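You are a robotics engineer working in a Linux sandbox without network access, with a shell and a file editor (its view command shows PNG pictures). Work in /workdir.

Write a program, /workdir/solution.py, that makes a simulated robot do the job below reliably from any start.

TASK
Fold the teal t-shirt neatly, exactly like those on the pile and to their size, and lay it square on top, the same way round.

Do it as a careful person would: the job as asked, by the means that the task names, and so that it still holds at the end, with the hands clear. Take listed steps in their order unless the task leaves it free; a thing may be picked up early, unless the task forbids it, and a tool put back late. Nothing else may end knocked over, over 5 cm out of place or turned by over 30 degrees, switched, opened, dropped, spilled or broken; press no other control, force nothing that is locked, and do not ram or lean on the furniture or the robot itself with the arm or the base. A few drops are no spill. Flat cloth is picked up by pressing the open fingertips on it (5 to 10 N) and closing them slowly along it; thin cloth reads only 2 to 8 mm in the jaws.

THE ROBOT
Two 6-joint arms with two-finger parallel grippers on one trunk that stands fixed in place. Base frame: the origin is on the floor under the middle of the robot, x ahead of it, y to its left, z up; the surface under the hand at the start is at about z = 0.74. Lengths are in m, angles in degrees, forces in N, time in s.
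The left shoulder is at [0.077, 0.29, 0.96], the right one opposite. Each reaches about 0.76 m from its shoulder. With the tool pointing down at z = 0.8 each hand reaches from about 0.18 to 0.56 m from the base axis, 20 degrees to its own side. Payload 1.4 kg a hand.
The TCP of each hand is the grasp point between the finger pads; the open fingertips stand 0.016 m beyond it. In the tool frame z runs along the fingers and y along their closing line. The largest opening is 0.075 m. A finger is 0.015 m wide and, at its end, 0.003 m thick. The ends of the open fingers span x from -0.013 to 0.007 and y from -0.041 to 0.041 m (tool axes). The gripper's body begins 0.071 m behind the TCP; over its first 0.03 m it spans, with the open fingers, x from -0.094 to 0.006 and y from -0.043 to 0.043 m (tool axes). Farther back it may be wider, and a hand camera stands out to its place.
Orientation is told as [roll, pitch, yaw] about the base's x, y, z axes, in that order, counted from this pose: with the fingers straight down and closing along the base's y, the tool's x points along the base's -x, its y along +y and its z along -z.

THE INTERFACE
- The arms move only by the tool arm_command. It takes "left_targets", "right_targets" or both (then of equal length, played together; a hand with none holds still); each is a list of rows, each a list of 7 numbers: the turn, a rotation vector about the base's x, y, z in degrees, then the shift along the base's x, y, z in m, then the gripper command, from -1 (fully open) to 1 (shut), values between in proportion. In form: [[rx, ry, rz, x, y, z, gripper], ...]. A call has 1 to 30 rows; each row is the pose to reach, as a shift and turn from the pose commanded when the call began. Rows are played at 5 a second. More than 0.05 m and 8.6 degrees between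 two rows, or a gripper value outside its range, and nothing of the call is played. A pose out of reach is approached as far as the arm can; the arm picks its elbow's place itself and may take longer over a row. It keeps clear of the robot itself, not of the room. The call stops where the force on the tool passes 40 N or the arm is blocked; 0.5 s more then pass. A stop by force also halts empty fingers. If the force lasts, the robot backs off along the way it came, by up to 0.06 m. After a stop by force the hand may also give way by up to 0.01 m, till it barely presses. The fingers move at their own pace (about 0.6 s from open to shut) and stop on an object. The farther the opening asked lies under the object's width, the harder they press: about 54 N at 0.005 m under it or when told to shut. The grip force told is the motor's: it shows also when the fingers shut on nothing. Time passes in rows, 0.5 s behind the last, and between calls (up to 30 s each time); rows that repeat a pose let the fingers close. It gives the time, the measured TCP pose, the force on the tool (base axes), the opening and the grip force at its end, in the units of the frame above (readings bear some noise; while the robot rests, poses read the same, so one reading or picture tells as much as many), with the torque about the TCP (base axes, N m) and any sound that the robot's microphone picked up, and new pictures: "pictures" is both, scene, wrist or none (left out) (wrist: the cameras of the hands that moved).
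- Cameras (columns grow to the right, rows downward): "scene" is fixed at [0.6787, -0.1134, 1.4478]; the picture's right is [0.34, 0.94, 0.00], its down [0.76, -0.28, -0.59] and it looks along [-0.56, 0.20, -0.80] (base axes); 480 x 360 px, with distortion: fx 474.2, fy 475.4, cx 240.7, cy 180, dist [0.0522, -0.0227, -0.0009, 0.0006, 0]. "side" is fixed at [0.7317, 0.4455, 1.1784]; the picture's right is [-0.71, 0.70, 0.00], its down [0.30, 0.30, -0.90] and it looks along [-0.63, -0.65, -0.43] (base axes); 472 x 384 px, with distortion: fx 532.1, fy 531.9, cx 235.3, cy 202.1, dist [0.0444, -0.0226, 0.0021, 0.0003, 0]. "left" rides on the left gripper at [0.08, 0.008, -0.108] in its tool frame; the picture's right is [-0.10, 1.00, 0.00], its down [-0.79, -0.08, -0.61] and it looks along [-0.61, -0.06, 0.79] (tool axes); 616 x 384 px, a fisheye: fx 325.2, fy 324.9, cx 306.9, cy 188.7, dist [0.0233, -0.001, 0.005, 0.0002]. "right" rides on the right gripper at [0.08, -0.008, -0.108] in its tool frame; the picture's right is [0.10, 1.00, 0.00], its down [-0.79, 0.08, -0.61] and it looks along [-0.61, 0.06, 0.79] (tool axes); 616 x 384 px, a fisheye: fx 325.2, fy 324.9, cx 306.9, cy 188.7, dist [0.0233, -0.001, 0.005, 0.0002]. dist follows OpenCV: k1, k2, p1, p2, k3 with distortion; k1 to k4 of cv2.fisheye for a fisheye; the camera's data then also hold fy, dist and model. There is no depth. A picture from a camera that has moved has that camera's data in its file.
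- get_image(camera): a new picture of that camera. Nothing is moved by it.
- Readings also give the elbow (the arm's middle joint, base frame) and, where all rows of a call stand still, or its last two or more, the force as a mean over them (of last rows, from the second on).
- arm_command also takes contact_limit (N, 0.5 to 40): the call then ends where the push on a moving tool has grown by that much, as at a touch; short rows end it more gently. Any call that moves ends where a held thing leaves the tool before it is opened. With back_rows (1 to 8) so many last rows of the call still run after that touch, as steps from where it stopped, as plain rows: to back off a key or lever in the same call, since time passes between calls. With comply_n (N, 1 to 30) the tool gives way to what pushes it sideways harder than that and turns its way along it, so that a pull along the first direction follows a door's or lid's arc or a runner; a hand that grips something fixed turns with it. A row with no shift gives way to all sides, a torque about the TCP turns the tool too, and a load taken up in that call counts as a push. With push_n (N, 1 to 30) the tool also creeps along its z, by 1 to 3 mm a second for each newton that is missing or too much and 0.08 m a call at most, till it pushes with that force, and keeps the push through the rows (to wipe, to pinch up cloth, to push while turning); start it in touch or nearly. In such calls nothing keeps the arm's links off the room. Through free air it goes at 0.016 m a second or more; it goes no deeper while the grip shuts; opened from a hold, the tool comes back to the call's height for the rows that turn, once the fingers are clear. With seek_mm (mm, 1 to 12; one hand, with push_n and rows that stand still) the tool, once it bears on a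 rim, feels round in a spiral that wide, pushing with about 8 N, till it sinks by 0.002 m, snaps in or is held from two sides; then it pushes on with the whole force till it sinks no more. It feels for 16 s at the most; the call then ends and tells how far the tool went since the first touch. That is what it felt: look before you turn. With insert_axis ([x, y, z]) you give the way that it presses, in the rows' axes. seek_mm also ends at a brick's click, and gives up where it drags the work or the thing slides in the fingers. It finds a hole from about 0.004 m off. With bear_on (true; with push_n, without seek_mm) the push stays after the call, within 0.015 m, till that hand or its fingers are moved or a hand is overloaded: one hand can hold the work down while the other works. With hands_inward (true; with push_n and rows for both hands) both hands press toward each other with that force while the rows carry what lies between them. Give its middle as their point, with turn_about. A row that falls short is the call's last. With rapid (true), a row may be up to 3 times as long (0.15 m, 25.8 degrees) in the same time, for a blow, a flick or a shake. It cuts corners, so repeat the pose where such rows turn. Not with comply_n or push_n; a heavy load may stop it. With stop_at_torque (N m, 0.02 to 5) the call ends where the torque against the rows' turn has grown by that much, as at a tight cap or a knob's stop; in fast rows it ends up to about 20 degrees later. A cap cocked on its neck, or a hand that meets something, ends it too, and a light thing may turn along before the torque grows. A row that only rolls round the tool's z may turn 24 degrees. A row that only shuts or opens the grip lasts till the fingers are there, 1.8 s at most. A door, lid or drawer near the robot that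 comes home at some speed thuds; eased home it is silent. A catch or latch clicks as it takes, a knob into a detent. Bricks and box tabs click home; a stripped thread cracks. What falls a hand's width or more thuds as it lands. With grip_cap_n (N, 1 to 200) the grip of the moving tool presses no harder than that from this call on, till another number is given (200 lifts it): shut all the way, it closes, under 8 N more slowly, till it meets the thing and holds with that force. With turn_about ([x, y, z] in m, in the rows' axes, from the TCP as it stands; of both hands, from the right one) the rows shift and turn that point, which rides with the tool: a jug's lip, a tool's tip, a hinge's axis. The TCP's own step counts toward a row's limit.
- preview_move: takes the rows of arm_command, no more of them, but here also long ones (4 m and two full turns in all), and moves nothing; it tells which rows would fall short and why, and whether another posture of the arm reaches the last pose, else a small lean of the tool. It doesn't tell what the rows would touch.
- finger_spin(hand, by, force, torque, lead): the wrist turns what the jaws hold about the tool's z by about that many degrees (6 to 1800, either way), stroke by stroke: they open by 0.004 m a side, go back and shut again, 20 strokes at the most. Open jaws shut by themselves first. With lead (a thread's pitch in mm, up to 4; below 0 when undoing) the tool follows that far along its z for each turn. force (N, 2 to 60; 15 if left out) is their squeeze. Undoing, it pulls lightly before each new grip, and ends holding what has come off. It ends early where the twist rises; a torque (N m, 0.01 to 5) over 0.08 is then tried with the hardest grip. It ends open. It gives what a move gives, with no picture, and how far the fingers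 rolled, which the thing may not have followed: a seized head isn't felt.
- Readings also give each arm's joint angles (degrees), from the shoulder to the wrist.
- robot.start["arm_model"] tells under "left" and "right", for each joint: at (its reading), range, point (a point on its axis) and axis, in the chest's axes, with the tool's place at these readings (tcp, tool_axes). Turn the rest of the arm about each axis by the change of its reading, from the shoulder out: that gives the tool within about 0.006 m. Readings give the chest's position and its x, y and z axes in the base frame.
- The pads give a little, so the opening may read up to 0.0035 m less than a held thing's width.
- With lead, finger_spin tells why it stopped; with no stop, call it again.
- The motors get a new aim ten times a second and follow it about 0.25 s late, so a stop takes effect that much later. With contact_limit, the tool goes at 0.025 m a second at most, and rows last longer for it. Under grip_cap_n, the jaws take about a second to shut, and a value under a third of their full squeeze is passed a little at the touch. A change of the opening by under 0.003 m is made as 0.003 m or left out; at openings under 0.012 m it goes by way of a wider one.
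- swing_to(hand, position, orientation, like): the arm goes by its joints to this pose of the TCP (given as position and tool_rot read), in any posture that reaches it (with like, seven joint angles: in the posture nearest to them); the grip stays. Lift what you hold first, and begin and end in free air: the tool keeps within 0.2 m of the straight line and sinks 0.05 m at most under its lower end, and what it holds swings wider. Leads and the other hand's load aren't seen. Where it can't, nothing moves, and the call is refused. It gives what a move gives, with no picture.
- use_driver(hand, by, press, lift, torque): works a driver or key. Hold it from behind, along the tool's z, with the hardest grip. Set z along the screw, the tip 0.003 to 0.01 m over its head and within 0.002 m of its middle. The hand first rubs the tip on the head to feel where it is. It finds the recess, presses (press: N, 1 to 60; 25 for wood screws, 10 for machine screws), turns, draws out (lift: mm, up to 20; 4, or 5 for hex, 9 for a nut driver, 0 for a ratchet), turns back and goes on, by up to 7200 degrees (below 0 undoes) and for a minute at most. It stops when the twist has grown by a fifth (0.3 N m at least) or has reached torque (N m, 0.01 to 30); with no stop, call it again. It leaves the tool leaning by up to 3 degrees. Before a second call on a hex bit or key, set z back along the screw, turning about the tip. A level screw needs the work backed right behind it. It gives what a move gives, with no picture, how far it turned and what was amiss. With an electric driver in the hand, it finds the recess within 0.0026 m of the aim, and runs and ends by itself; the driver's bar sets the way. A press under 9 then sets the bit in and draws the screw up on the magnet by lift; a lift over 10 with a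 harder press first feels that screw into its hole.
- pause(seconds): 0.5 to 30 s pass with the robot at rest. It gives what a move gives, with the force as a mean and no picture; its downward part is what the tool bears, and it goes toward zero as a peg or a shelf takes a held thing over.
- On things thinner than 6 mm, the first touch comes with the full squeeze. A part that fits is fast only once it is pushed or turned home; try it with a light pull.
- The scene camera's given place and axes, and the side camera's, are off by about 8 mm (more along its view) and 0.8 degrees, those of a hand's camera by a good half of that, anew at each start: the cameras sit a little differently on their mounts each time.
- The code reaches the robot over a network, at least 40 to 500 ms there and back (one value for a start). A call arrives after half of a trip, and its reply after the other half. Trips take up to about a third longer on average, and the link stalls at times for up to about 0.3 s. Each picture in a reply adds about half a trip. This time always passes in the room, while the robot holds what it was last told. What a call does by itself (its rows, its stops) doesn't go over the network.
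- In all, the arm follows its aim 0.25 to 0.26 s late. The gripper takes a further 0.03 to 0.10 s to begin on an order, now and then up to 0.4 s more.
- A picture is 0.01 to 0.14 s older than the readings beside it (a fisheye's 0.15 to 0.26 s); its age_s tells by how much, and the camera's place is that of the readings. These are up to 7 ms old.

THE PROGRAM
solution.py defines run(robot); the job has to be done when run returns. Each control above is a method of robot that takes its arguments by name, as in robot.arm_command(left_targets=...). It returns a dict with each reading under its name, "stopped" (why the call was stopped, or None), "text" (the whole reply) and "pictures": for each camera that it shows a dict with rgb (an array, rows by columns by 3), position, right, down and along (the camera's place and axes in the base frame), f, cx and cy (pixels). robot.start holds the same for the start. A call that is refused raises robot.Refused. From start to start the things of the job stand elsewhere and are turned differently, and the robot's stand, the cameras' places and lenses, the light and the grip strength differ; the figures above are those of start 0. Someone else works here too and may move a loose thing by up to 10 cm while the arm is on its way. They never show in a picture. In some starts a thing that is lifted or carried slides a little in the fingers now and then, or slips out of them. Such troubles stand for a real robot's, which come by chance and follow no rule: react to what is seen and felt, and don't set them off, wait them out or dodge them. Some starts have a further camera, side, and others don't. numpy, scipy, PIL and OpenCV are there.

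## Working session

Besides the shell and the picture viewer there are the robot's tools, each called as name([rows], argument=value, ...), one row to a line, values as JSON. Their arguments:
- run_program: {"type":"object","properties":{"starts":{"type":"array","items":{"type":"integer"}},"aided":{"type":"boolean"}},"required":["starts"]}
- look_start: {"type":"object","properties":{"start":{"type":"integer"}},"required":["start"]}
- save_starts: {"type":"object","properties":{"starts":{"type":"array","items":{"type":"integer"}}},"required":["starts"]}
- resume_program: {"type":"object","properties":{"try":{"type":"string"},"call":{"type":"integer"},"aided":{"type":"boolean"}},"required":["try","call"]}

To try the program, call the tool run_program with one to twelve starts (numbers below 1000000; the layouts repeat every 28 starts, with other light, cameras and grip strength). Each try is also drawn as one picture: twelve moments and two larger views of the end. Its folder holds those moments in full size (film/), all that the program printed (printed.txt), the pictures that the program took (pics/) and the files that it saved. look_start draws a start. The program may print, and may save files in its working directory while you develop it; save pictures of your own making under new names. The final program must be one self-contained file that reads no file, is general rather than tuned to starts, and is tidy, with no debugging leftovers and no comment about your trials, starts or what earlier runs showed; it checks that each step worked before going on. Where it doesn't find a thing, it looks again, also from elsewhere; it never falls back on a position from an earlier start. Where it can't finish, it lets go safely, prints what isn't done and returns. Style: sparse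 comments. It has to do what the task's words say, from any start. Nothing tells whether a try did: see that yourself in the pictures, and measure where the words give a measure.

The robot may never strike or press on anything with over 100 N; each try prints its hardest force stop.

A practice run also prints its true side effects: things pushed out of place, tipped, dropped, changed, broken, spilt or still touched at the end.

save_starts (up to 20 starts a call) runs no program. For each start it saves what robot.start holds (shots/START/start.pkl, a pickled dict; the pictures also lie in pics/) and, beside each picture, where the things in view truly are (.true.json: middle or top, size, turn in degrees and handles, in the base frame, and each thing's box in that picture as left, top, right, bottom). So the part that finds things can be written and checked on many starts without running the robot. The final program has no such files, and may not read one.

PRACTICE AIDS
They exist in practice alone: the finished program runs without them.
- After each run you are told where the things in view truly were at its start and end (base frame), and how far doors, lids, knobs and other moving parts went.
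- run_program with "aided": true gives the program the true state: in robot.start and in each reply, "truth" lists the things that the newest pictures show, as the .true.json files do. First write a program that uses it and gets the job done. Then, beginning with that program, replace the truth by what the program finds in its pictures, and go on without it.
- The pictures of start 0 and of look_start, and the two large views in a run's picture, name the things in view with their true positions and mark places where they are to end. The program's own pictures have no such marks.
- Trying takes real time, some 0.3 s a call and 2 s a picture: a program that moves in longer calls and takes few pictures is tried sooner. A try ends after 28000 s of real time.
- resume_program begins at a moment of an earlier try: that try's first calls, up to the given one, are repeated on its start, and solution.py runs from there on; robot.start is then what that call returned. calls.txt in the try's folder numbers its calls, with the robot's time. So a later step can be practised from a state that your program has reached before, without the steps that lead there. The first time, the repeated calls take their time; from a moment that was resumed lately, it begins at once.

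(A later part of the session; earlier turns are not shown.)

View /tmp/m_scene.png

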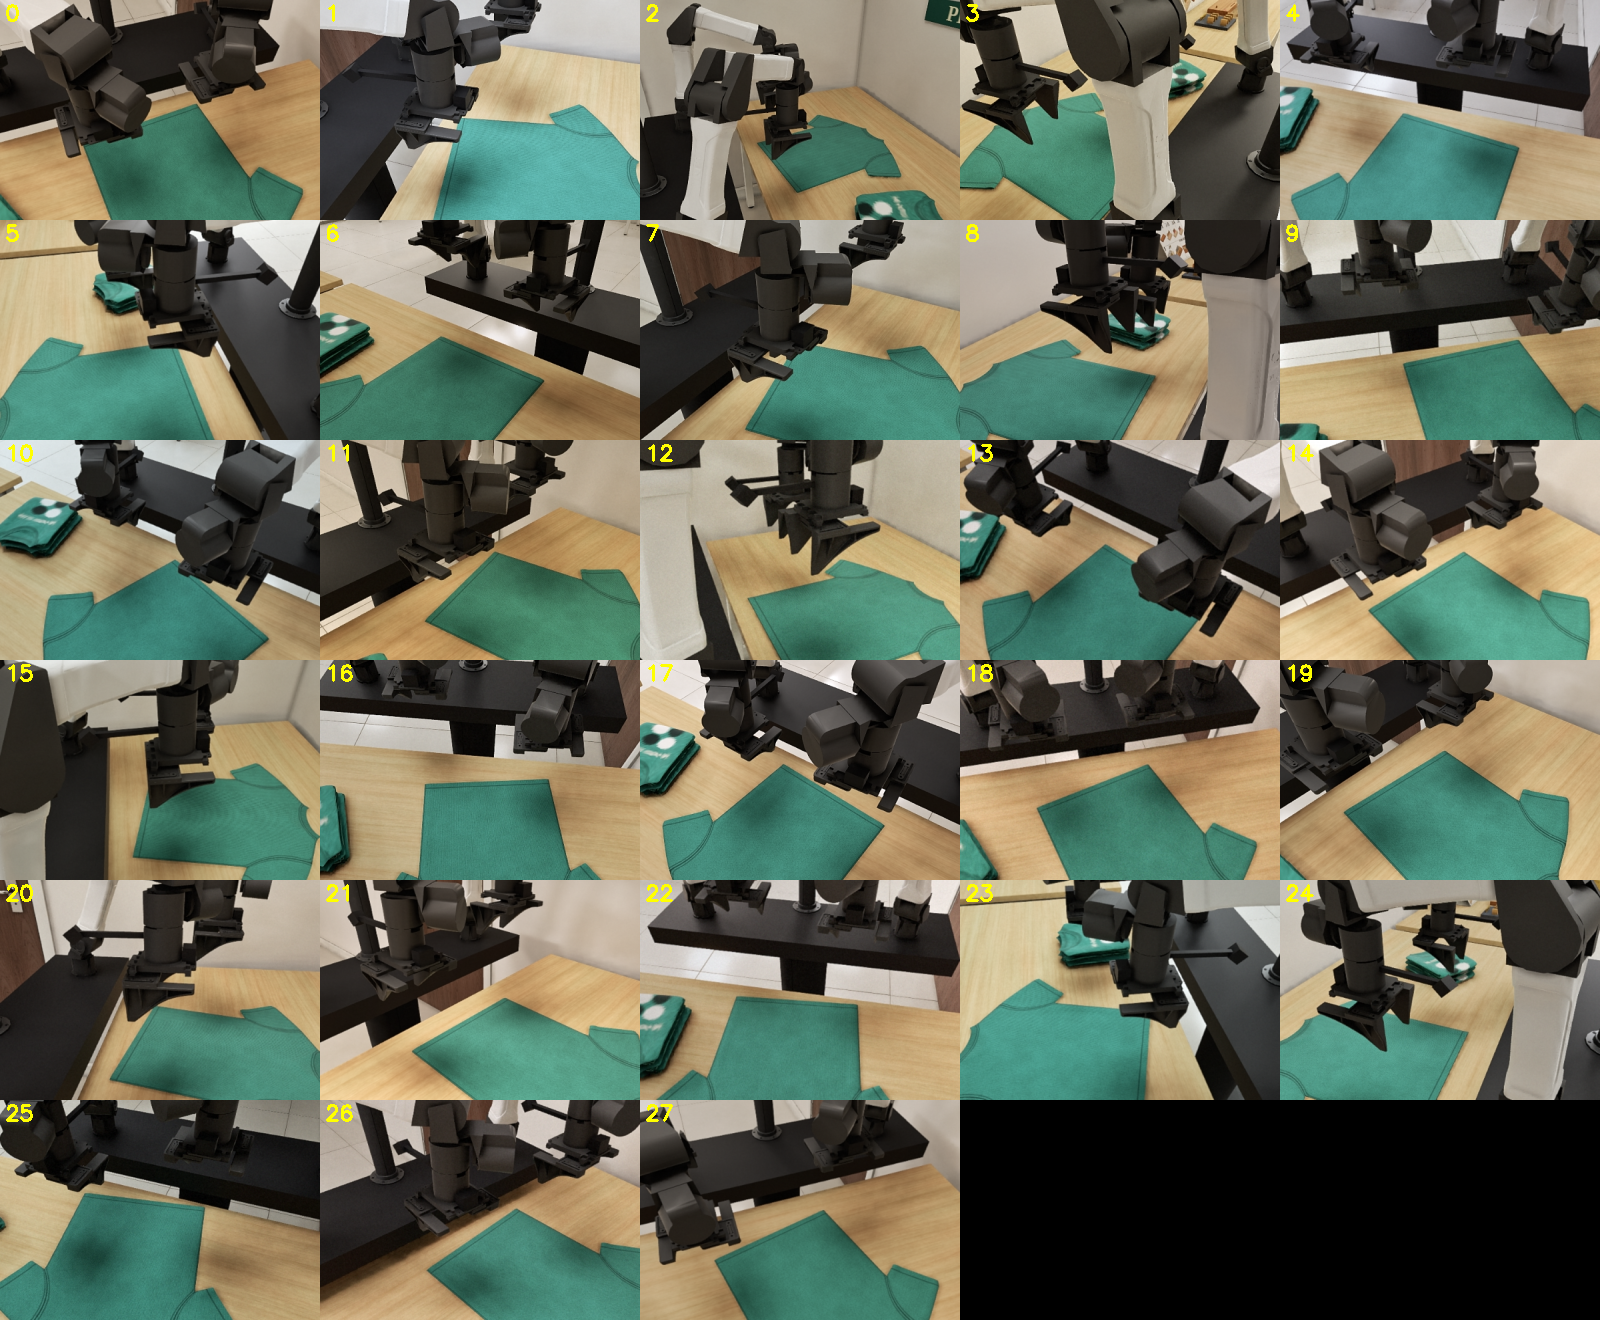

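View /tmp/m_right.png

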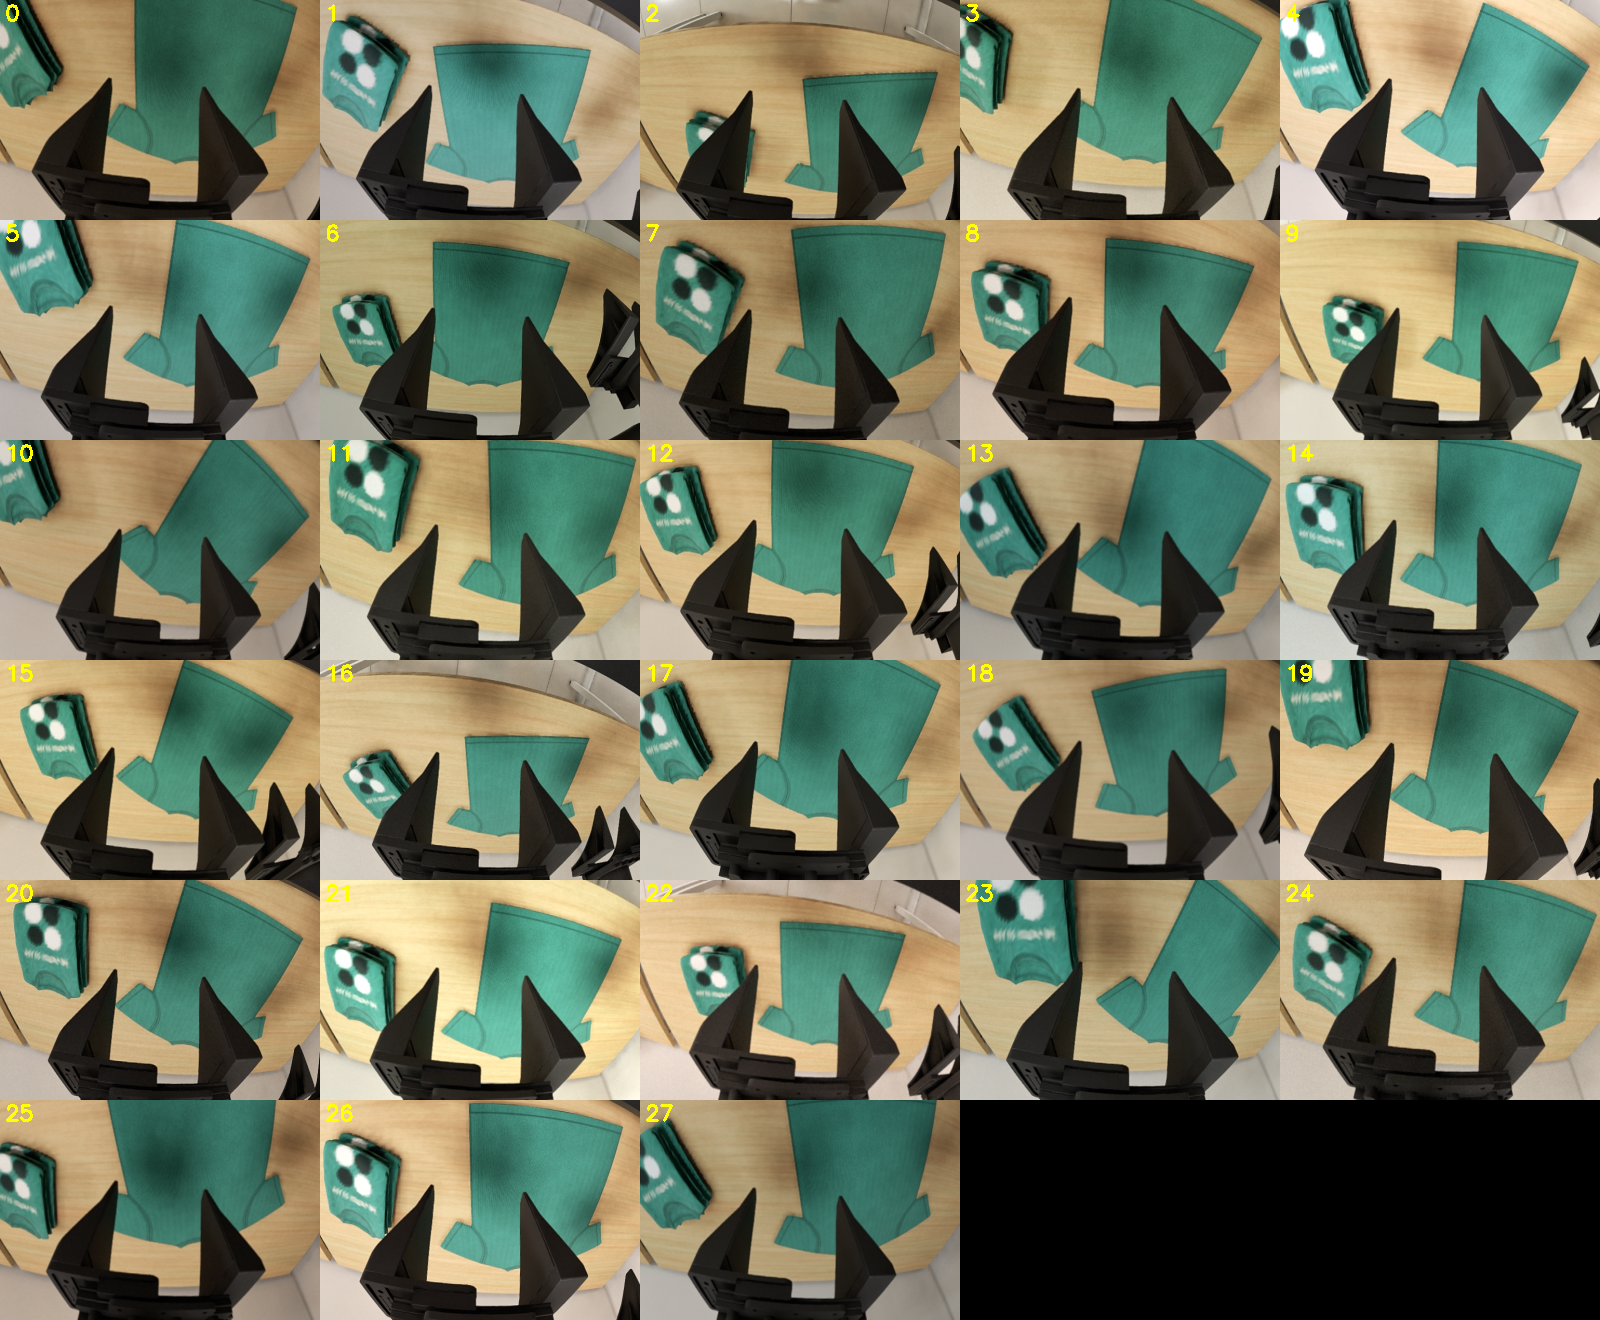

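View /tmp/m_side.png

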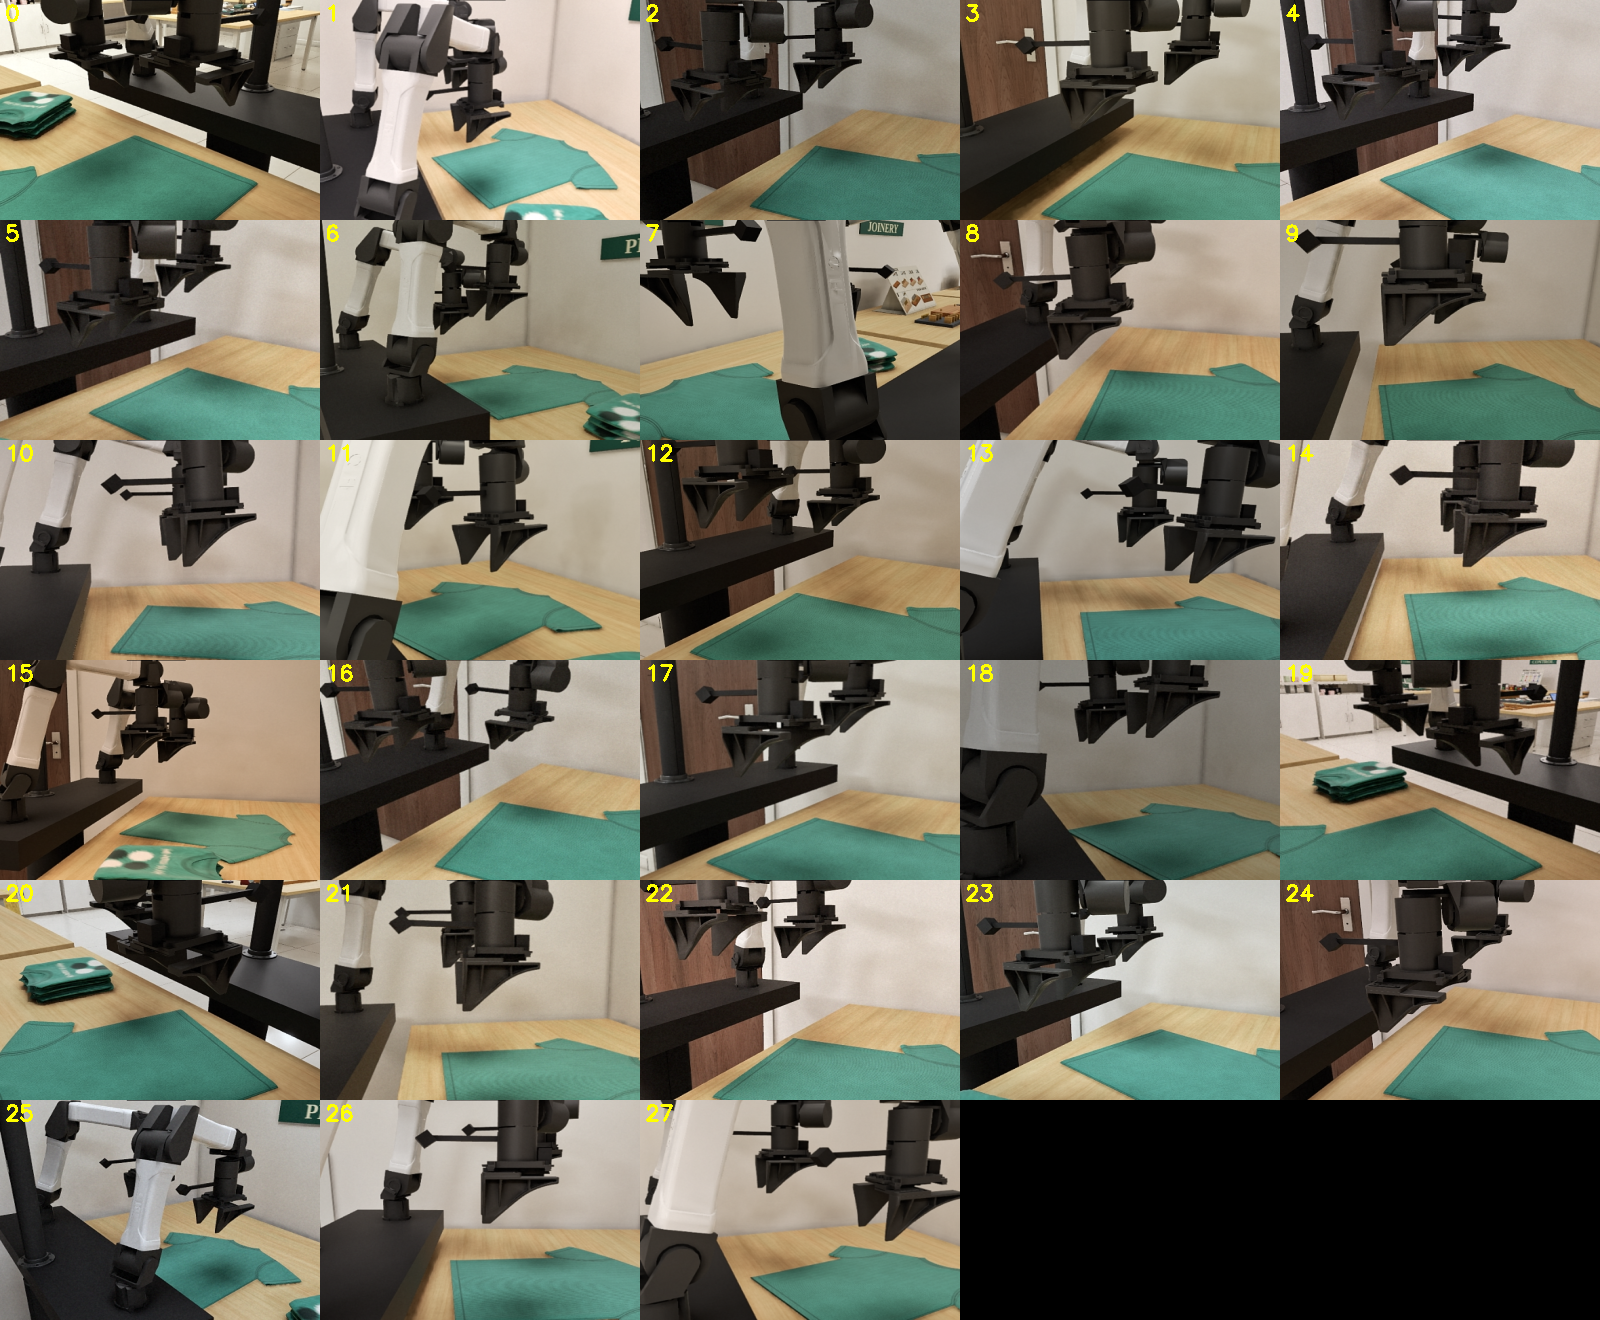

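```bash
mkdir -p /workdir/dev; cd /workdir/dev; cat > kin.py <<'E'
import numpy as np, cv2
from scipy.spatial.transform import Rotation as Rot
R0=np.diag([-1.,1.,-1.])
def rpy(r,p,y): return Rot.from_euler('xyz',[r,p,y],degrees=True).as_matrix()@R0
def to_rpy(R): return Rot.from_matrix(R@R0).as_euler('xyz',degrees=True)
def rv(v): return Rot.from_rotvec(v).as_matrix()
class Kin:
    def __init__(s,m,chest):
        k=[0,1,3,4,5,6]
        s.at=np.radians(m['at'])[k]; s.rng=np.radians(m['range'])[k]
        s.pt=np.array(m['point'])[k]+chest; s.ax=np.array(m['axis'],float)[k]; s.ax/=np.linalg.norm(s.ax,axis=1)[:,None]
        s.tcp=np.array(m['tcp'])+chest; s.R=Rot.from_matrix(np.array(m['tool_axes']).T).as_matrix()
    def fk(s,q):
        R=np.eye(3);t=np.zeros(3);P=[];A=[]
        Rs=Rot.from_rotvec(s.ax*(q-s.at)[:,None]).as_matrix()
        for i in range(6):
            P.append(R@s.pt[i]+t);A.append(R@s.ax[i])
            t=t+R@(s.pt[i]-Rs[i]@s.pt[i]);R=R@Rs[i]
        return R@s.tcp+t,R@s.R,np.array(P),np.array(A)
    def ik(s,p,R,q=None):
        q=s.at.copy() if q is None else q.copy()
        for it in range(60):
            pp,RR,P,A=s.fk(q)
            e=np.r_[p-pp,0.2*Rot.from_matrix(R@RR.T).as_rotvec()]
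            if np.linalg.norm(e)<2e-4: break
            J=np.vstack([np.cross(A,pp-P).T,0.2*A.T])
            d=np.linalg.solve(J.T@J+1e-4*np.eye(6),J.T@e)
            d*=min(1,0.4/np.abs(d).max())
            q=np.clip(q+d,s.rng[:,0],s.rng[:,1])
        return q,np.linalg.norm(e)
E
cat > reach.py <<'E'
from kin import *
import pickle
d=pickle.load(open('../shots/0/start.pkl','rb'))
K=Kin(d['arm_model']['right'],np.array(d['chest position']))
print('min outward lean for right arm, z=.755, yaw radial / yaw0')
for yawmode in ['rad','zero','+90','-90']:
  print(yawmode)
  print('  y:  '+' '.join('%4.0f'%(100*y) for y in np.arange(0.3,-0.71,-0.1)))
  for x in np.arange(0.8,0.14,-0.05):
    row=[]
    for y in np.arange(0.3,-0.71,-0.1):
        az=np.arctan2(y+0.3,x-0.06);res='   -'
        for lean in range(0,81,5):
            yaw={'rad':np.degrees(az),'zero':0,'+90':np.degrees(az)+90,'-90':np.degrees(az)-90}[yawmode]
            R=rv(np.radians(lean)*np.array([np.sin(az),-np.cos(az),0]))@rpy(0,0,yaw)
            q0=K.at.copy();q0[0]=az
            if np.hypot(x-0.06,y+0.3)>0.3+0.25*np.sin(np.radians(lean))+0.3: continue
            q,e=K.ik(np.array([x,y,0.755]),R,q0)
            if e<1e-3: res='%4d'%lean;break
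        row.append(res)
    print('%.2f  '%x+' '.join(row))
E
time python3 reach.py
```

```text
min outward lean for right arm, z=.755, yaw radial / yaw0
rad
  y:    30   20   10   -0  -10  -20  -30  -40  -50  -60  -70
0.80     -    -    -    -    -   75   70   75    -    -    -
0.75     -    -    -    -   60   55   50   55   60    -    -
0.70     -    -    -   55   45   40   40   40   45   55    -
0.65     -    -   60   45   35   25   25   25   35   45   60
0.60     -   70   45   30   20   15   15   15   20   30   45
0.55     -   55   35   20   10    5    0    5   10   20   35
0.50    75   45   25   10    0    0    0    0    0   10   25
0.45    60   35   20    0    0    0    0    0    0    0   20
0.40    50   30   10    0    0    0    0    0    0    0   10
0.35    45   25    5    0    0    0    0    0    0    0    5
0.30    40   15    0    0    0    0    0    0    0    0    0
0.25    35   10    0    0    0    0    0    0    0    0    0
0.20    30   10    0    0    0    0    0    0    0    0    0
0.15    30    5    0    0    0    0    0    0    0    0    0
zero
  y:    30   20   10   -0  -10  -20  -30  -40  -50  -60  -70
0.80     -    -    -    -    -   75   70   75    -    -    -
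0.75     -    -    -    -   60   55   50   55   60    -    -
0.70     -    -    -   55   45   40   40   40   45   55    -
0.65     -    -   60   45   35   25   25   25   35   45   60
0.60     -   70   45   30   20   15   15   15   20   30   45
0.55     -   50   35   20   10    5    0    5   10   20   35
0.50    75   40   25   10    0    0    0    0    0   10   25
0.45    55   35   15    0    0    0    0    0    0    0   15
0.40    45   25    5    0    0    0    0    0    0    0    5
0.35    40   20    0    0    0    0    0    0    0    0    0
0.30    35   10    0    0    0    0    0    0    0    0    0
0.25    30    5    0    0    0    0    0    0    0    0    0
0.20    25    0    0    0    0    0    0    0    0    0    0
0.15    20    0    0    0    0    0    0    0    0    0    0
+90
  y:    30   20   10   -0  -10  -20  -30  -40  -50  -60  -70
0.80     -    -    -    -    -   75   65   75    -    -    -
0.75     -    -    -    -   55   45   45   45   55    -    -
0.70     -    -    -   50   35   30   30   30   35   50    -
0.65     -    -   50   35   25   20   15   20   25   35   50
0.60     -   60   35   20   10    5    5    5   10   25   35
0.55     -   45   25   10    0    0    0    0    0   10   25
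0.50    70   35   15    0    0    0    0    0    0    0   15
0.45    50   25   10    0    0    0    0    0    0    0   10
0.40    40   20    0    0    0    0    0    0    0    0    0
0.35    35   15    0    0    0    0    0    0    0    0    0
0.30    30    5    0    0    0    0    0    0    0    0    0
0.25    25    0    0    0    0    0    0    0    0    0    0
0.20    20    0    0    0    0    0    0    0    0    0    0
0.15    20    0    0    0    0    0    0    0    0    0    0
-90
  y:    30   20   10   -0  -10  -20  -30  -40  -50  -60  -70
0.80     -    -    -    -    -   75   65   75    -    -    -
0.75     -    -    -    -   55   45   45   45   55    -    -
0.70     -    -    -   50   35   30   30   30   35   50    -
0.65     -    -   50   35   25   20   15   20   25   35   50
0.60     -   60   35   20   10    5    5    5   10   20   35
0.55     -   45   25   10    0    0    0    0    0   10   25
0.50    70   35   15    0    0    0    0    0    0    0   15
0.45    50   25   10    0    0    0    0    0    0    0   10
0.40    40   20    0    0    0    0    0    0    0    0    0
0.35    35   15    0    0    0    0    0    0    0    0    0
0.30    30    5    0    0    0    0    0    0    0    0    0
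0.25    25    0    0    0    0    0    0    0    0    0    0
0.20    20    0    0    0    0    0    0    0    0    0    0
0.15    20    0    0    0    0    0    0    0    0    0    0
real	0m12.564s
user	0m12.614s
sys	0m0.068s
```

```bash
cd /workdir/dev; cat > base0.py <<'E'
import time, pickle
def show(r,tag=''):
    print('---',tag); print(r['text'])
class Rig:
    def __init__(s,robot):
        s.r=robot; s.last=robot.start; s.log=[]
        s.cmd={h:s.pose(h) for h in ('left','right')}
        s.g={h:-1. if robot.start[h+'_gripper_width']>0.04 else 1. for h in ('left','right')}
    def pose(s,h): return np.array(s.last[h+'_position']),rpy(*s.last[h+'_tool_rot'])
    def call(s,paths,**kw):
        rows={}
        for h,pa in paths.items():
            p0,Rr=s.cmd[h]
            rows[h+'_targets']=[[*map(float,Rot.from_matrix(R@Rr.T).as_rotvec(degrees=True)),*map(float,p-p0),float(g)] for p,R,g in pa]
        t=time.time()
        r=s.r.arm_command(**rows,**kw); s.last=r
        for h,pa in paths.items():
            s.cmd[h]=pa[-1][:2]; s.g[h]=pa[-1][2]
            if r['stopped']: s.cmd[h]=s.pose(h)
        print('t %.1f wall %.1f'%(r['t'],time.time()-t),kw,r['stopped'])
        for h in paths:
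            p,R=s.pose(h)
            print('   ',h,'p',p.round(4),'err',((p-paths[h][-1][0])*1000).round(1),Rot.from_matrix(R@paths[h][-1][1].T).as_rotvec(degrees=True).round(1),'F',r[h+'_contact_force'],'w',r[h+'_gripper_width'],r[h+'_grip_force'])
        s.log.append(r)
        return r
    def go(s,speed=0.04,n=None,pictures=None,**kw):
        goals={h:kw.pop(h) for h in ('left','right') if h in kw}
        if n is None:
            n=1
            for h,(p,R,*g) in goals.items():
                n=max(n,int(np.ceil(np.linalg.norm(np.array(p)-s.cmd[h][0])/speed)),int(np.ceil(Rot.from_matrix(R@s.cmd[h][1].T).magnitude()/np.radians(8))))
        paths={}
        for h,(p,R,*g) in goals.items():
            p0,Rr=s.cmd[h];w=Rot.from_matrix(R@Rr.T).as_rotvec();g1=g[0] if g else s.g[h]
            paths[h]=[(p0+(np.array(p)-p0)*t,rv(w*t)@Rr,s.g[h]+(g1-s.g[h])*t) for t in np.arange(1,n+1)/n]
        for i in range(0,n,30):
            k=dict(kw)
            if pictures and i+30>=n:k['pictures']=pictures
            r=s.call({h:pa[i:i+30] for h,pa in paths.items()},**k)
            if r['stopped']:break
        return r
    def save(s): pickle.dump(s.log,open('log.pkl','wb'))
E
cat > e1.py <<'E'
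def run(robot):
    g=Rig(robot); print(robot.start.get('truth'))
    D=rpy(0,0,0)
    r=g.go(right=([0.28,-0.43,1.0],rpy(0,0,0)),left=([0.25,0.15,1.02],D),pictures='both'); show(r)
    print(robot.preview_move(right_targets=[[0,0,0,0.5,0,0,-1]]))
    r=g.go(right=([0.25,-0.45,0.90],rpy(0,10,20)),pictures='wrist')
    r=g.go(right=([0.36,-0.25,0.86],rpy(0,0,-70)),pictures='wrist')
    r=g.go(right=([0.3,-0.15,0.95],rpy(0,0,0)))
    c=np.array([0.235,0.165,0.80])
    r=g.go(left=(c,D),pictures='wrist')
    r=g.go(left=(c-[0,0,0.03],D))
    r=g.go(left=(c-[0,0,0.06],D),n=6,contact_limit=4); show(r)
    r=g.go(left=(g.cmd['left'][0],D),n=4,push_n=7,pictures='wrist'); show(r)
    r=g.go(left=(g.cmd['left'][0],D,1),n=10,push_n=7,pictures='both'); show(r)
    r=g.go(left=(g.cmd['left'][0]+[0,0,0.08],D,1),pictures='both'); show(r)
    robot.get_image(camera='side')
    r=g.go(left=(g.cmd['left'][0]+[0,-0.07,0.04],D,1),pictures='both'); show(r)
    robot.get_image(camera='side')
    r=g.go(left=(g.cmd['left'][0]+[0,-0.07,-0.1],D,1),pictures='both')
    r=g.go(left=(g.cmd['left'][0],D,-1),n=3)
    r=g.go(left=([0.25,0.15,1.0],D,-1),pictures='both')
    print(r.get('truth'))
    g.save()
E
cat kin.py base0.py e1.py > ../solution.py
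```

```text
(no output)
```

run_program(starts=[0], aided=true)

```text
start 0: the program ran to its end; ended at 27 s after 17 calls; force stops 0; side effects: none; picture: runs/004_start0/film.png
truly, at the start (base frame, m): teal t-shirt middle [0.448, 0.027, 0.742], its own corners (two of the hem, then the upper outer ends) [[0.228, -0.154, 0.742], [0.206, 0.178, 0.742], [0.545, 0.287, 0.743], [0.58, -0.217, 0.743]], the middle of its top edge [0.65, 0.041, 0.742], 100% lying open; folded teal t-shirt middle [0.368, -0.428, 0.792], turned -64.0 degrees; folded teal t-shirt middle [0.378, -0.43, 0.771], turned -63.0 degrees; folded teal t-shirt middle [0.37, -0.428, 0.75], turned -66.0 degrees
truly, at the end (base frame, m): teal t-shirt middle [0.444, 0.034, 0.742], its own corners (two of the hem, then the upper outer ends) [[0.217, -0.138, 0.742], [0.21, 0.191, 0.746], [0.547, 0.288, 0.741], [0.566, -0.214, 0.742]], the middle of its top edge [0.646, 0.041, 0.742], 100% lying open; folded teal t-shirt middle [0.368, -0.428, 0.792], turned -64.0 degrees; folded teal t-shirt middle [0.378, -0.43, 0.771], turned -63.0 degrees; folded teal t-shirt middle [0.37, -0.428, 0.75], turned -66.0 degrees
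 [2.6, 0.6, 0.3]
right_wrist_torque: [-0.01, 0.0, 0.0]
right_gripper_width: 0.075
right_grip_force: 0.0
right_joint angles: [27.7, 11.5, 0.0, 99.4, 69.5, 90.0, 28.0]
right_elbow: [0.1239, -0.266, 1.219]
left joints allow a turn about the tool's z of: [160.0, -90.0]
chest position: [0.0, 0.0002, 0.9601]
chest axes: [[1.0, 0.0, 0.0], [0.0, 1.0, 0.0], [0.0, 0.0, 1.0]]
t 20.8 wall 1.6 {'pictures': 'both'} None
    left p [0.2354 0.0953 0.8736] err [ 0.4  0.3 13.6] [-0.3 -0.1 -0. ] F [-1.6, 1.8, -0.6] w 0.0 41.3
--- 
t: 20.8
left_position: [0.2354, 0.0953, 0.8736]
left_tool_rot: [-0.3, -0.1, 0.0]
left_contact_force: [-1.6, 1.8, -0.6]
left_wrist_torque: [-0.03, -0.02, 0.0]
left_gripper_width: 0.0
left_grip_force: 41.3
left_joint angles: [42.9, 10.9, 0.0, 117.6, 51.3, 89.9, 42.9]
left_elbow: [0.111, 0.2519, 1.2191]
right_position: [0.3005, -0.1502, 0.9472]
right_tool_rot: [-0.2, 0.4, -0.3]
right_contact_force: [0.3, 0.0, -0.3]
right_wrist_torque: [0.02, 0.0, 0.0]
right_gripper_width: 0.075
right_grip_force: 0.0
right_joint angles: [27.7, 11.5, 0.0, 99.4, 69.5, 90.0, 28.0]
right_elbow: [0.1239, -0.266, 1.219]
left joints allow a turn about the tool's z of: [170.0, -70.0]
chest position: [0.0, 0.0002, 0.9601]
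chest axes: [[1.0, 0.0, 0.0], [0.0, 1.0, 0.0], [0.0, 0.0, 1.0]]
t 22.9 wall 1.8 {'pictures': 'both'} None
    left p [0.2337 0.0268 0.7759] err [-1.3  1.8 15.9] [-0.1  0.3  0. ] F [-1.6, 3.8, 1.9] w 0.0 41.9
t 25.0 wall 0.8 {} None
    left p [0.235  0.0257 0.7747] err [ 0.   0.7 14.7] [-0.2  0.2  0. ] F [-0.5, 1.5, -0.1] w 0.075 0.1
t 27.1 wall 2.0 {'pictures': 'both'} None
    left p [0.2477 0.1495 1.0096] err [-2.3 -0.5  9.6] [ 0.4  0.5 -0. ] F [-2.0, -0.7, -2.5] w 0.075 0.0
[{'name': 'teal t-shirt', 'centre': [0.444, 0.034, 0.742], 'corners': [[0.217, -0.138, 0.742], [0.566, -0.214, 0.742], [0.547, 0.288, 0.741], [0.21, 0.191, 0.746]], 'top_z': 0.753, 'own_corners': [[0.217, -0.138, 0.742], [0.21, 0.191, 0.746], [0.547, 0.288, 0.741], [0.566, -0.214, 0.742]], 'lies_open': 1.0, 'neck': [0.646, 0.041, 0.742]}, {'name': 'folded teal t-shirt', 'centre': [0.368, -0.428, 0.792], 'size': [0.189, 0.229, 0.021], 'yaw': -64.0, 'tilt': 0, 'foot_top_z': [0.782, 0.802]}, {'name': 'folded teal t-shirt', 'centre': [0.378, -0.43, 0.771], 'size': [0.189, 0.229, 0.021], 'yaw': -63.0, 'tilt': 0, 'foot_top_z': [0.758, 0.783]}, {'name': 'folded teal t-shirt', 'centre': [0.37, -0.428, 0.75], 'size': [0.189, 0.229, 0.021], 'yaw': -66.0, 'tilt': 0, 'foot_top_z': [0.738, 0.762]}]
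```

```bash
cd /workdir/runs/004_start0; ls . pics film; cat calls.txt | cut -c1-200; grep -v -E "^(right_|chest|left_elbow|left_wrist|left_joint)" printed.txt | cut -c1-600 | head -120
```

```text
.:
calls.txt
film
film.png
log.pkl
pics
printed.txt
solution.py

film:
00_0s.png
01_2s.png
02_8s.png
03_8s.png
04_13s.png
05_17s.png
06_19s.png
07_21s.png
08_23s.png
09_23s.png
10_27s.png
11_27s.png

pics:
000_left.json
000_left.png
000_right.json
000_right.png
000_scene.json
000_scene.png
000_side.json
000_side.png
001_left.json
001_left.png
001_right.json
001_right.png
001_scene.json
001_scene.png
003_right.json
003_right.png
004_right.json
004_right.png
007_left.json
007_left.png
011_left.json
011_left.png
012_left.json
012_left.png
012_scene.json
012_scene.png
013_left.json
013_left.png
013_scene.json
013_scene.png
014_side.json
014_side.png
015_left.json
015_left.png
015_scene.json
015_scene.png
016_side.json
016_side.png
017_left.json
017_left.png
017_scene.json
017_scene.png
019_left.json
019_left.png
019_scene.json
019_scene.png
1 2.4 s arm_command
2 3.0 s preview_move
3 4.3 s arm_command
4 7.6 s arm_command
5 10.2 s arm_command
6 12.2 s arm_command
7 13.2 s arm_command
8 14.7 s arm_command
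9 15.7 s arm_command
10 17.1 s arm_command
11 19.0 s arm_command
12 19.4 s get_image
13 20.8 s arm_command
14 21.2 s get_image
15 22.9 s arm_command
16 25.0 s arm_command
17 27.1 s arm_command
[{'name': 'teal t-shirt', 'centre': [0.448, 0.027, 0.742], 'corners': [[0.228, -0.154, 0.742], [0.58, -0.217, 0.743], [0.545, 0.287, 0.743], [0.206, 0.178, 0.742]], 'top_z': 0.748, 'own_corners': [[0.228, -0.154, 0.742], [0.206, 0.178, 0.742], [0.545, 0.287, 0.743], [0.58, -0.217, 0.743]], 'lies_open': 1.0, 'neck': [0.65, 0.041, 0.742]}, {'name': 'folded teal t-shirt', 'centre': [0.368, -0.428, 0.792], 'size': [0.189, 0.229, 0.021], 'yaw': -64.0, 'tilt': 0, 'foot_top_z': [0.782, 0.802]}, {'name': 'folded teal t-shirt', 'centre': [0.378, -0.43, 0.771], 'size': [0.189, 0.229, 0.021], 'yaw': -63.
t 2.4 wall 2.9 {'pictures': 'both'} None
    left p [0.2528 0.1479 1.0198] err [ 2.8 -2.1 -0.2] [-0.2 -0.1 -0.1] F [2.3, -0.3, 1.4] w 0.075 0.0
    right p [ 0.2789 -0.4307  0.9992] err [-1.1 -0.7 -0.8] [-0.3  0.  -0.2] F [-3.9, 2.0, -3.3] w 0.075 0.1
--- 
t: 2.4
left_position: [0.2528, 0.1479, 1.0198]
left_tool_rot: [-0.2, -0.1, -0.1]
left_contact_force: [2.3, -0.3, 1.4]
left_gripper_width: 0.075
left_grip_force: 0.0
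left joints allow a turn about the tool's z of: [160.0, -80.0]
right joints allow a turn about the tool's z of: [150.0, -90.0]
{'stopped': None, 'text': 'right hand would fall short: row 1 (row 1: joint 4 at its end (1 is at the shoulder); short by 0.386 m and 0.0 degrees; no clear posture reaches the last pose from here)', 'right hand would fall short': 'row 1 (row 1: joint 4 at its end (1 is at the shoulder); short by 0.386 m and 0.0 degrees; no clear posture reaches the last pose from here)', 'truth': [{'name': 'teal t-shirt', 'centre': [0.448, 0.027, 0.742], 'corners': [[0.228, -0.154, 0.742], [0.58, -0.217, 0.743], [0.545, 0.287, 0.743], [0.206, 0.178, 0.742]], 'top_z': 0.748, 'own_corners': [[0.228, -0.154, 0.74
t 4.3 wall 1.5 {'pictures': 'wrist'} None
    right p [ 0.2526 -0.4515  0.9028] err [ 2.6 -1.5  2.8] [ 0.  -0.6 -0.3] F [-0.2, 0.7, 2.3] w 0.075 0.1
t 7.6 wall 2.9 {'pictures': 'wrist'} None
    right p [ 0.3619 -0.251   0.8637] err [ 1.9 -1.   3.7] [ 0.2 -0.6  0.1] F [-2.3, -0.6, 1.1] w 0.075 0.1
t 10.2 wall 1.4 {} None
    right p [ 0.3001 -0.1505  0.9467] err [ 0.1 -0.5 -3.3] [-0.2  0.5 -0.3] F [-0.8, -0.1, -2.8] w 0.075 0.0
t 12.2 wall 1.7 {'pictures': 'wrist'} None
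    left p [0.2364 0.1619 0.8027] err [ 1.4 -3.1  2.7] [-0.4 -0.5  0.1] F [-0.9, 1.5, 1.6] w 0.075 0.1
t 13.2 wall 0.6 {} None
    left p [0.2354 0.1623 0.7724] err [ 0.4 -2.7  2.4] [-0.3 -0.3  0.1] F [-0.4, 0.2, 1.6] w 0.075 0.0
t 14.7 wall 3.0 {'contact_limit': 4} None
    left p [0.2361 0.1624 0.757 ] err [ 1.1 -2.6 17. ] [-0.3 -0.3 -0. ] F [-1.6, 0.2, 3.3] w 0.075 0.0
--- 
t: 14.7
left_position: [0.2361, 0.1624, 0.757]
left_tool_rot: [-0.3, -0.3, 0.0]
left_contact_force: [-1.6, 0.2, 3.3]
left_gripper_width: 0.075
left_grip_force: 0.0
left hand out of reach, approached as far as the arm can: row 4 (row 4: the arm would meet the robot's body; short by 0.004 m and 0.0 degrees)
left joints allow a turn about the tool's z of: [90.0, -90.0]
t 15.7 wall 4.5 {'push_n': 7, 'pictures': 'wrist'} None
    left p [0.2361 0.1624 0.7571] err [ 1.1 -2.6 17.1] [-0.3 -0.3 -0. ] F [-0.7, -0.9, 3.4] w 0.075 0.1
--- 
t: 15.7
left_position: [0.2361, 0.1624, 0.7571]
left_tool_rot: [-0.3, -0.3, 0.0]
left_contact_force: [-0.7, -0.9, 3.4]
left_gripper_width: 0.075
left_grip_force: 0.1
left hand out of reach, approached as far as the arm can: row 1 (row 1: the arm would meet the robot's body; short by 0.0 m and 0.0 degrees)
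left joints allow a turn about the tool's z of: [90.0, -90.0]
t 17.1 wall 7.0 {'push_n': 7, 'pictures': 'both'} None
    left p [0.236  0.1632 0.7565] err [ 1.  -1.8 16.5] [-0.3 -0.2  0.1] F [-1.8, 0.1, 3.5] w 0.0601 0.4
--- 
t: 17.1
left_position: [0.236, 0.1632, 0.7565]
left_tool_rot: [-0.3, -0.2, 0.1]
left_contact_force: [-1.8, 0.1, 3.5]
left_mean force: [-1.14, 0.29, 3.86]
left_gripper_width: 0.0601
left_grip_force: 0.4
left hand out of reach, approached as far as the arm can: row 2 (row 2: the arm would meet the robot's body; short by 0.0 m and 0.0 degrees)
left joints allow a turn about the tool's z of: [100.0, -90.0]
t 19.0 wall 8.0 {'pictures': 'both'} None
    left p [0.2337 0.1654 0.8307] err [-1.3  0.4 10.7] [ 0.3  0.5 -0. ] F [0.2, 1.7, -0.9] w 0.0 41.2
--- 
t: 19.0
left_position: [0.2337, 0.1654, 0.8307]
left_tool_rot: [0.3, 0.5, 0.0]
left_contact_force: [0.2, 1.7, -0.9]
left_gripper_width: 0.0
left_grip_force: 41.2
left joints allow a turn about the tool's z of: [160.0, -90.0]
t 20.8 wall 1.6 {'pictures': 'both'} None
    left p [0.2354 0.0953 0.8736] err [ 0.4  0.3 13.6] [-0.3 -0.1 -0. ] F [-1.6, 1.8, -0.6] w 0.0 41.3
--- 
t: 20.8
left_position: [0.2354, 0.0953, 0.8736]
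left_tool_rot: [-0.3, -0.1, 0.0]
left_contact_force: [-1.6, 1.8, -0.6]
left_gripper_width: 0.0
left_grip_force: 41.3
left joints allow a turn about the tool's z of: [170.0, -70.0]
t 22.9 wall 1.8 {'pictures': 'both'} None
    left p [0.2337 0.0268 0.7759] err [-1.3  1.8 15.9] [-0.1  0.3  0. ] F [-1.6, 3.8, 1.9] w 0.0 41.9
t 25.0 wall 0.8 {} None
    left p [0.235  0.0257 0.7747] err [ 0.   0.7 14.7] [-0.2  0.2  0. ] F [-0.5, 1.5, -0.1] w 0.075 0.1
t 27.1 wall 2.0 {'pictures': 'both'} None
    left p [0.2477 0.1495 1.0096] err [-2.3 -0.5  9.6] [ 0.4  0.5 -0. ] F [-2.0, -0.7, -2.5] w 0.075 0.0
[{'name': 'teal t-shirt', 'centre': [0.444, 0.034, 0.742], 'corners': [[0.217, -0.138, 0.742], [0.566, -0.214, 0.742], [0.547, 0.288, 0.741], [0.21, 0.191, 0.746]], 'top_z': 0.753, 'own_corners': [[0.217, -0.138, 0.742], [0.21, 0.191, 0.746], [0.547, 0.288, 0.741], [0.566, -0.214, 0.742]], 'lies_open': 1.0, 'neck': [0.646, 0.041, 0.742]}, {'name': 'folded teal t-shirt', 'centre': [0.368, -0.428, 0.792], 'size': [0.189, 0.229, 0.021], 'yaw': -64.0, 'tilt': 0, 'foot_top_z': [0.782, 0.802]}, {'name': 'folded teal t-shirt', 'centre': [0.378, -0.43, 0.771], 'size': [0.189, 0.229, 0.021], 'yaw': -63
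```

View /workdir/runs/004_start0/film.png

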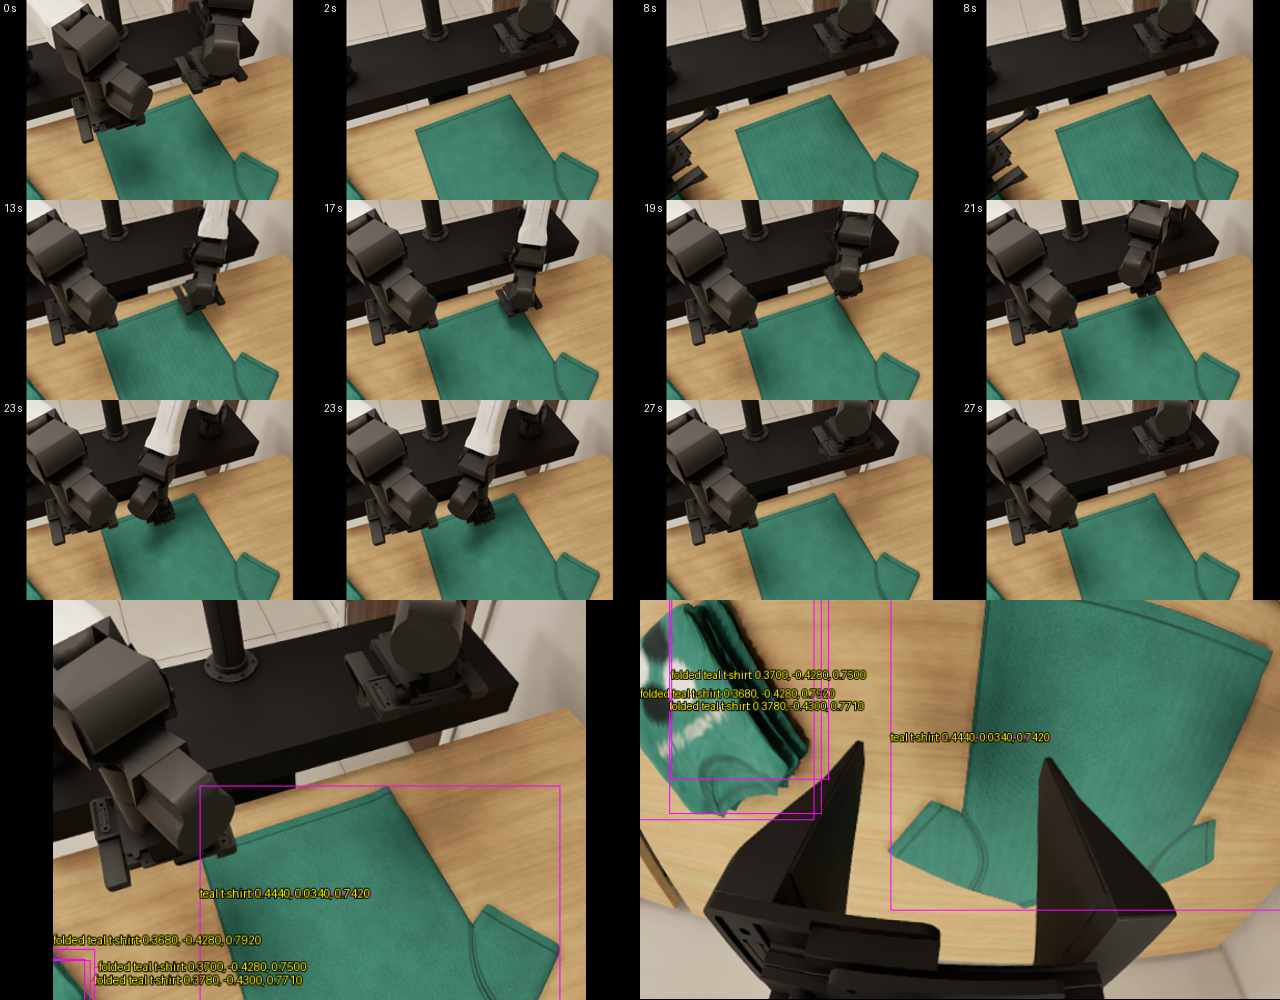

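```bash
cd /workdir/dev; cat > grid.py <<'E'
import sys,cv2,numpy as np,glob,os
# grid.py out cols width files...
out,cols,w=sys.argv[1],int(sys.argv[2]),int(sys.argv[3]);ims=[]
h=int(w*0.66)
for f in sys.argv[4:]:
    im=cv2.imread(f);s=min(w/im.shape[1],h/im.shape[0]);im=cv2.resize(im,None,fx=s,fy=s,interpolation=cv2.INTER_AREA if s<1 else cv2.INTER_CUBIC)
    c=np.zeros((h,w,3),np.uint8);c[:im.shape[0],:im.shape[1]]=im[:h,:w]
    cv2.putText(c,os.path.basename(f)[:-4],(4,16),0,0.55,(0,255,255),1);ims.append(c)
while len(ims)%cols: ims.append(np.zeros((h,w,3),np.uint8))
cv2.imwrite(out,np.vstack([np.hstack(ims[i:i+cols]) for i in range(0,len(ims),cols)]))
E
P=../runs/004_start0/pics; python3 grid.py /tmp/g.png 2 800 $P/001_right.png $P/003_right.png $P/004_right.png $P/012_left.png; cat $P/012_left.json
```

```text
{"position": [0.1575, 0.1712, 0.8652], "right": [0.0982, 0.9951, -0.005], "down": [0.7855, -0.0744, 0.6145], "along": [0.6111, -0.0642, -0.789], "f": 325.2, "cx": 306.9, "cy": 188.7, "fy": 324.9, "dist": [0.0233, -0.001, 0.005, 0.0002], "model": "fisheye", "age_s": 0.177}
```

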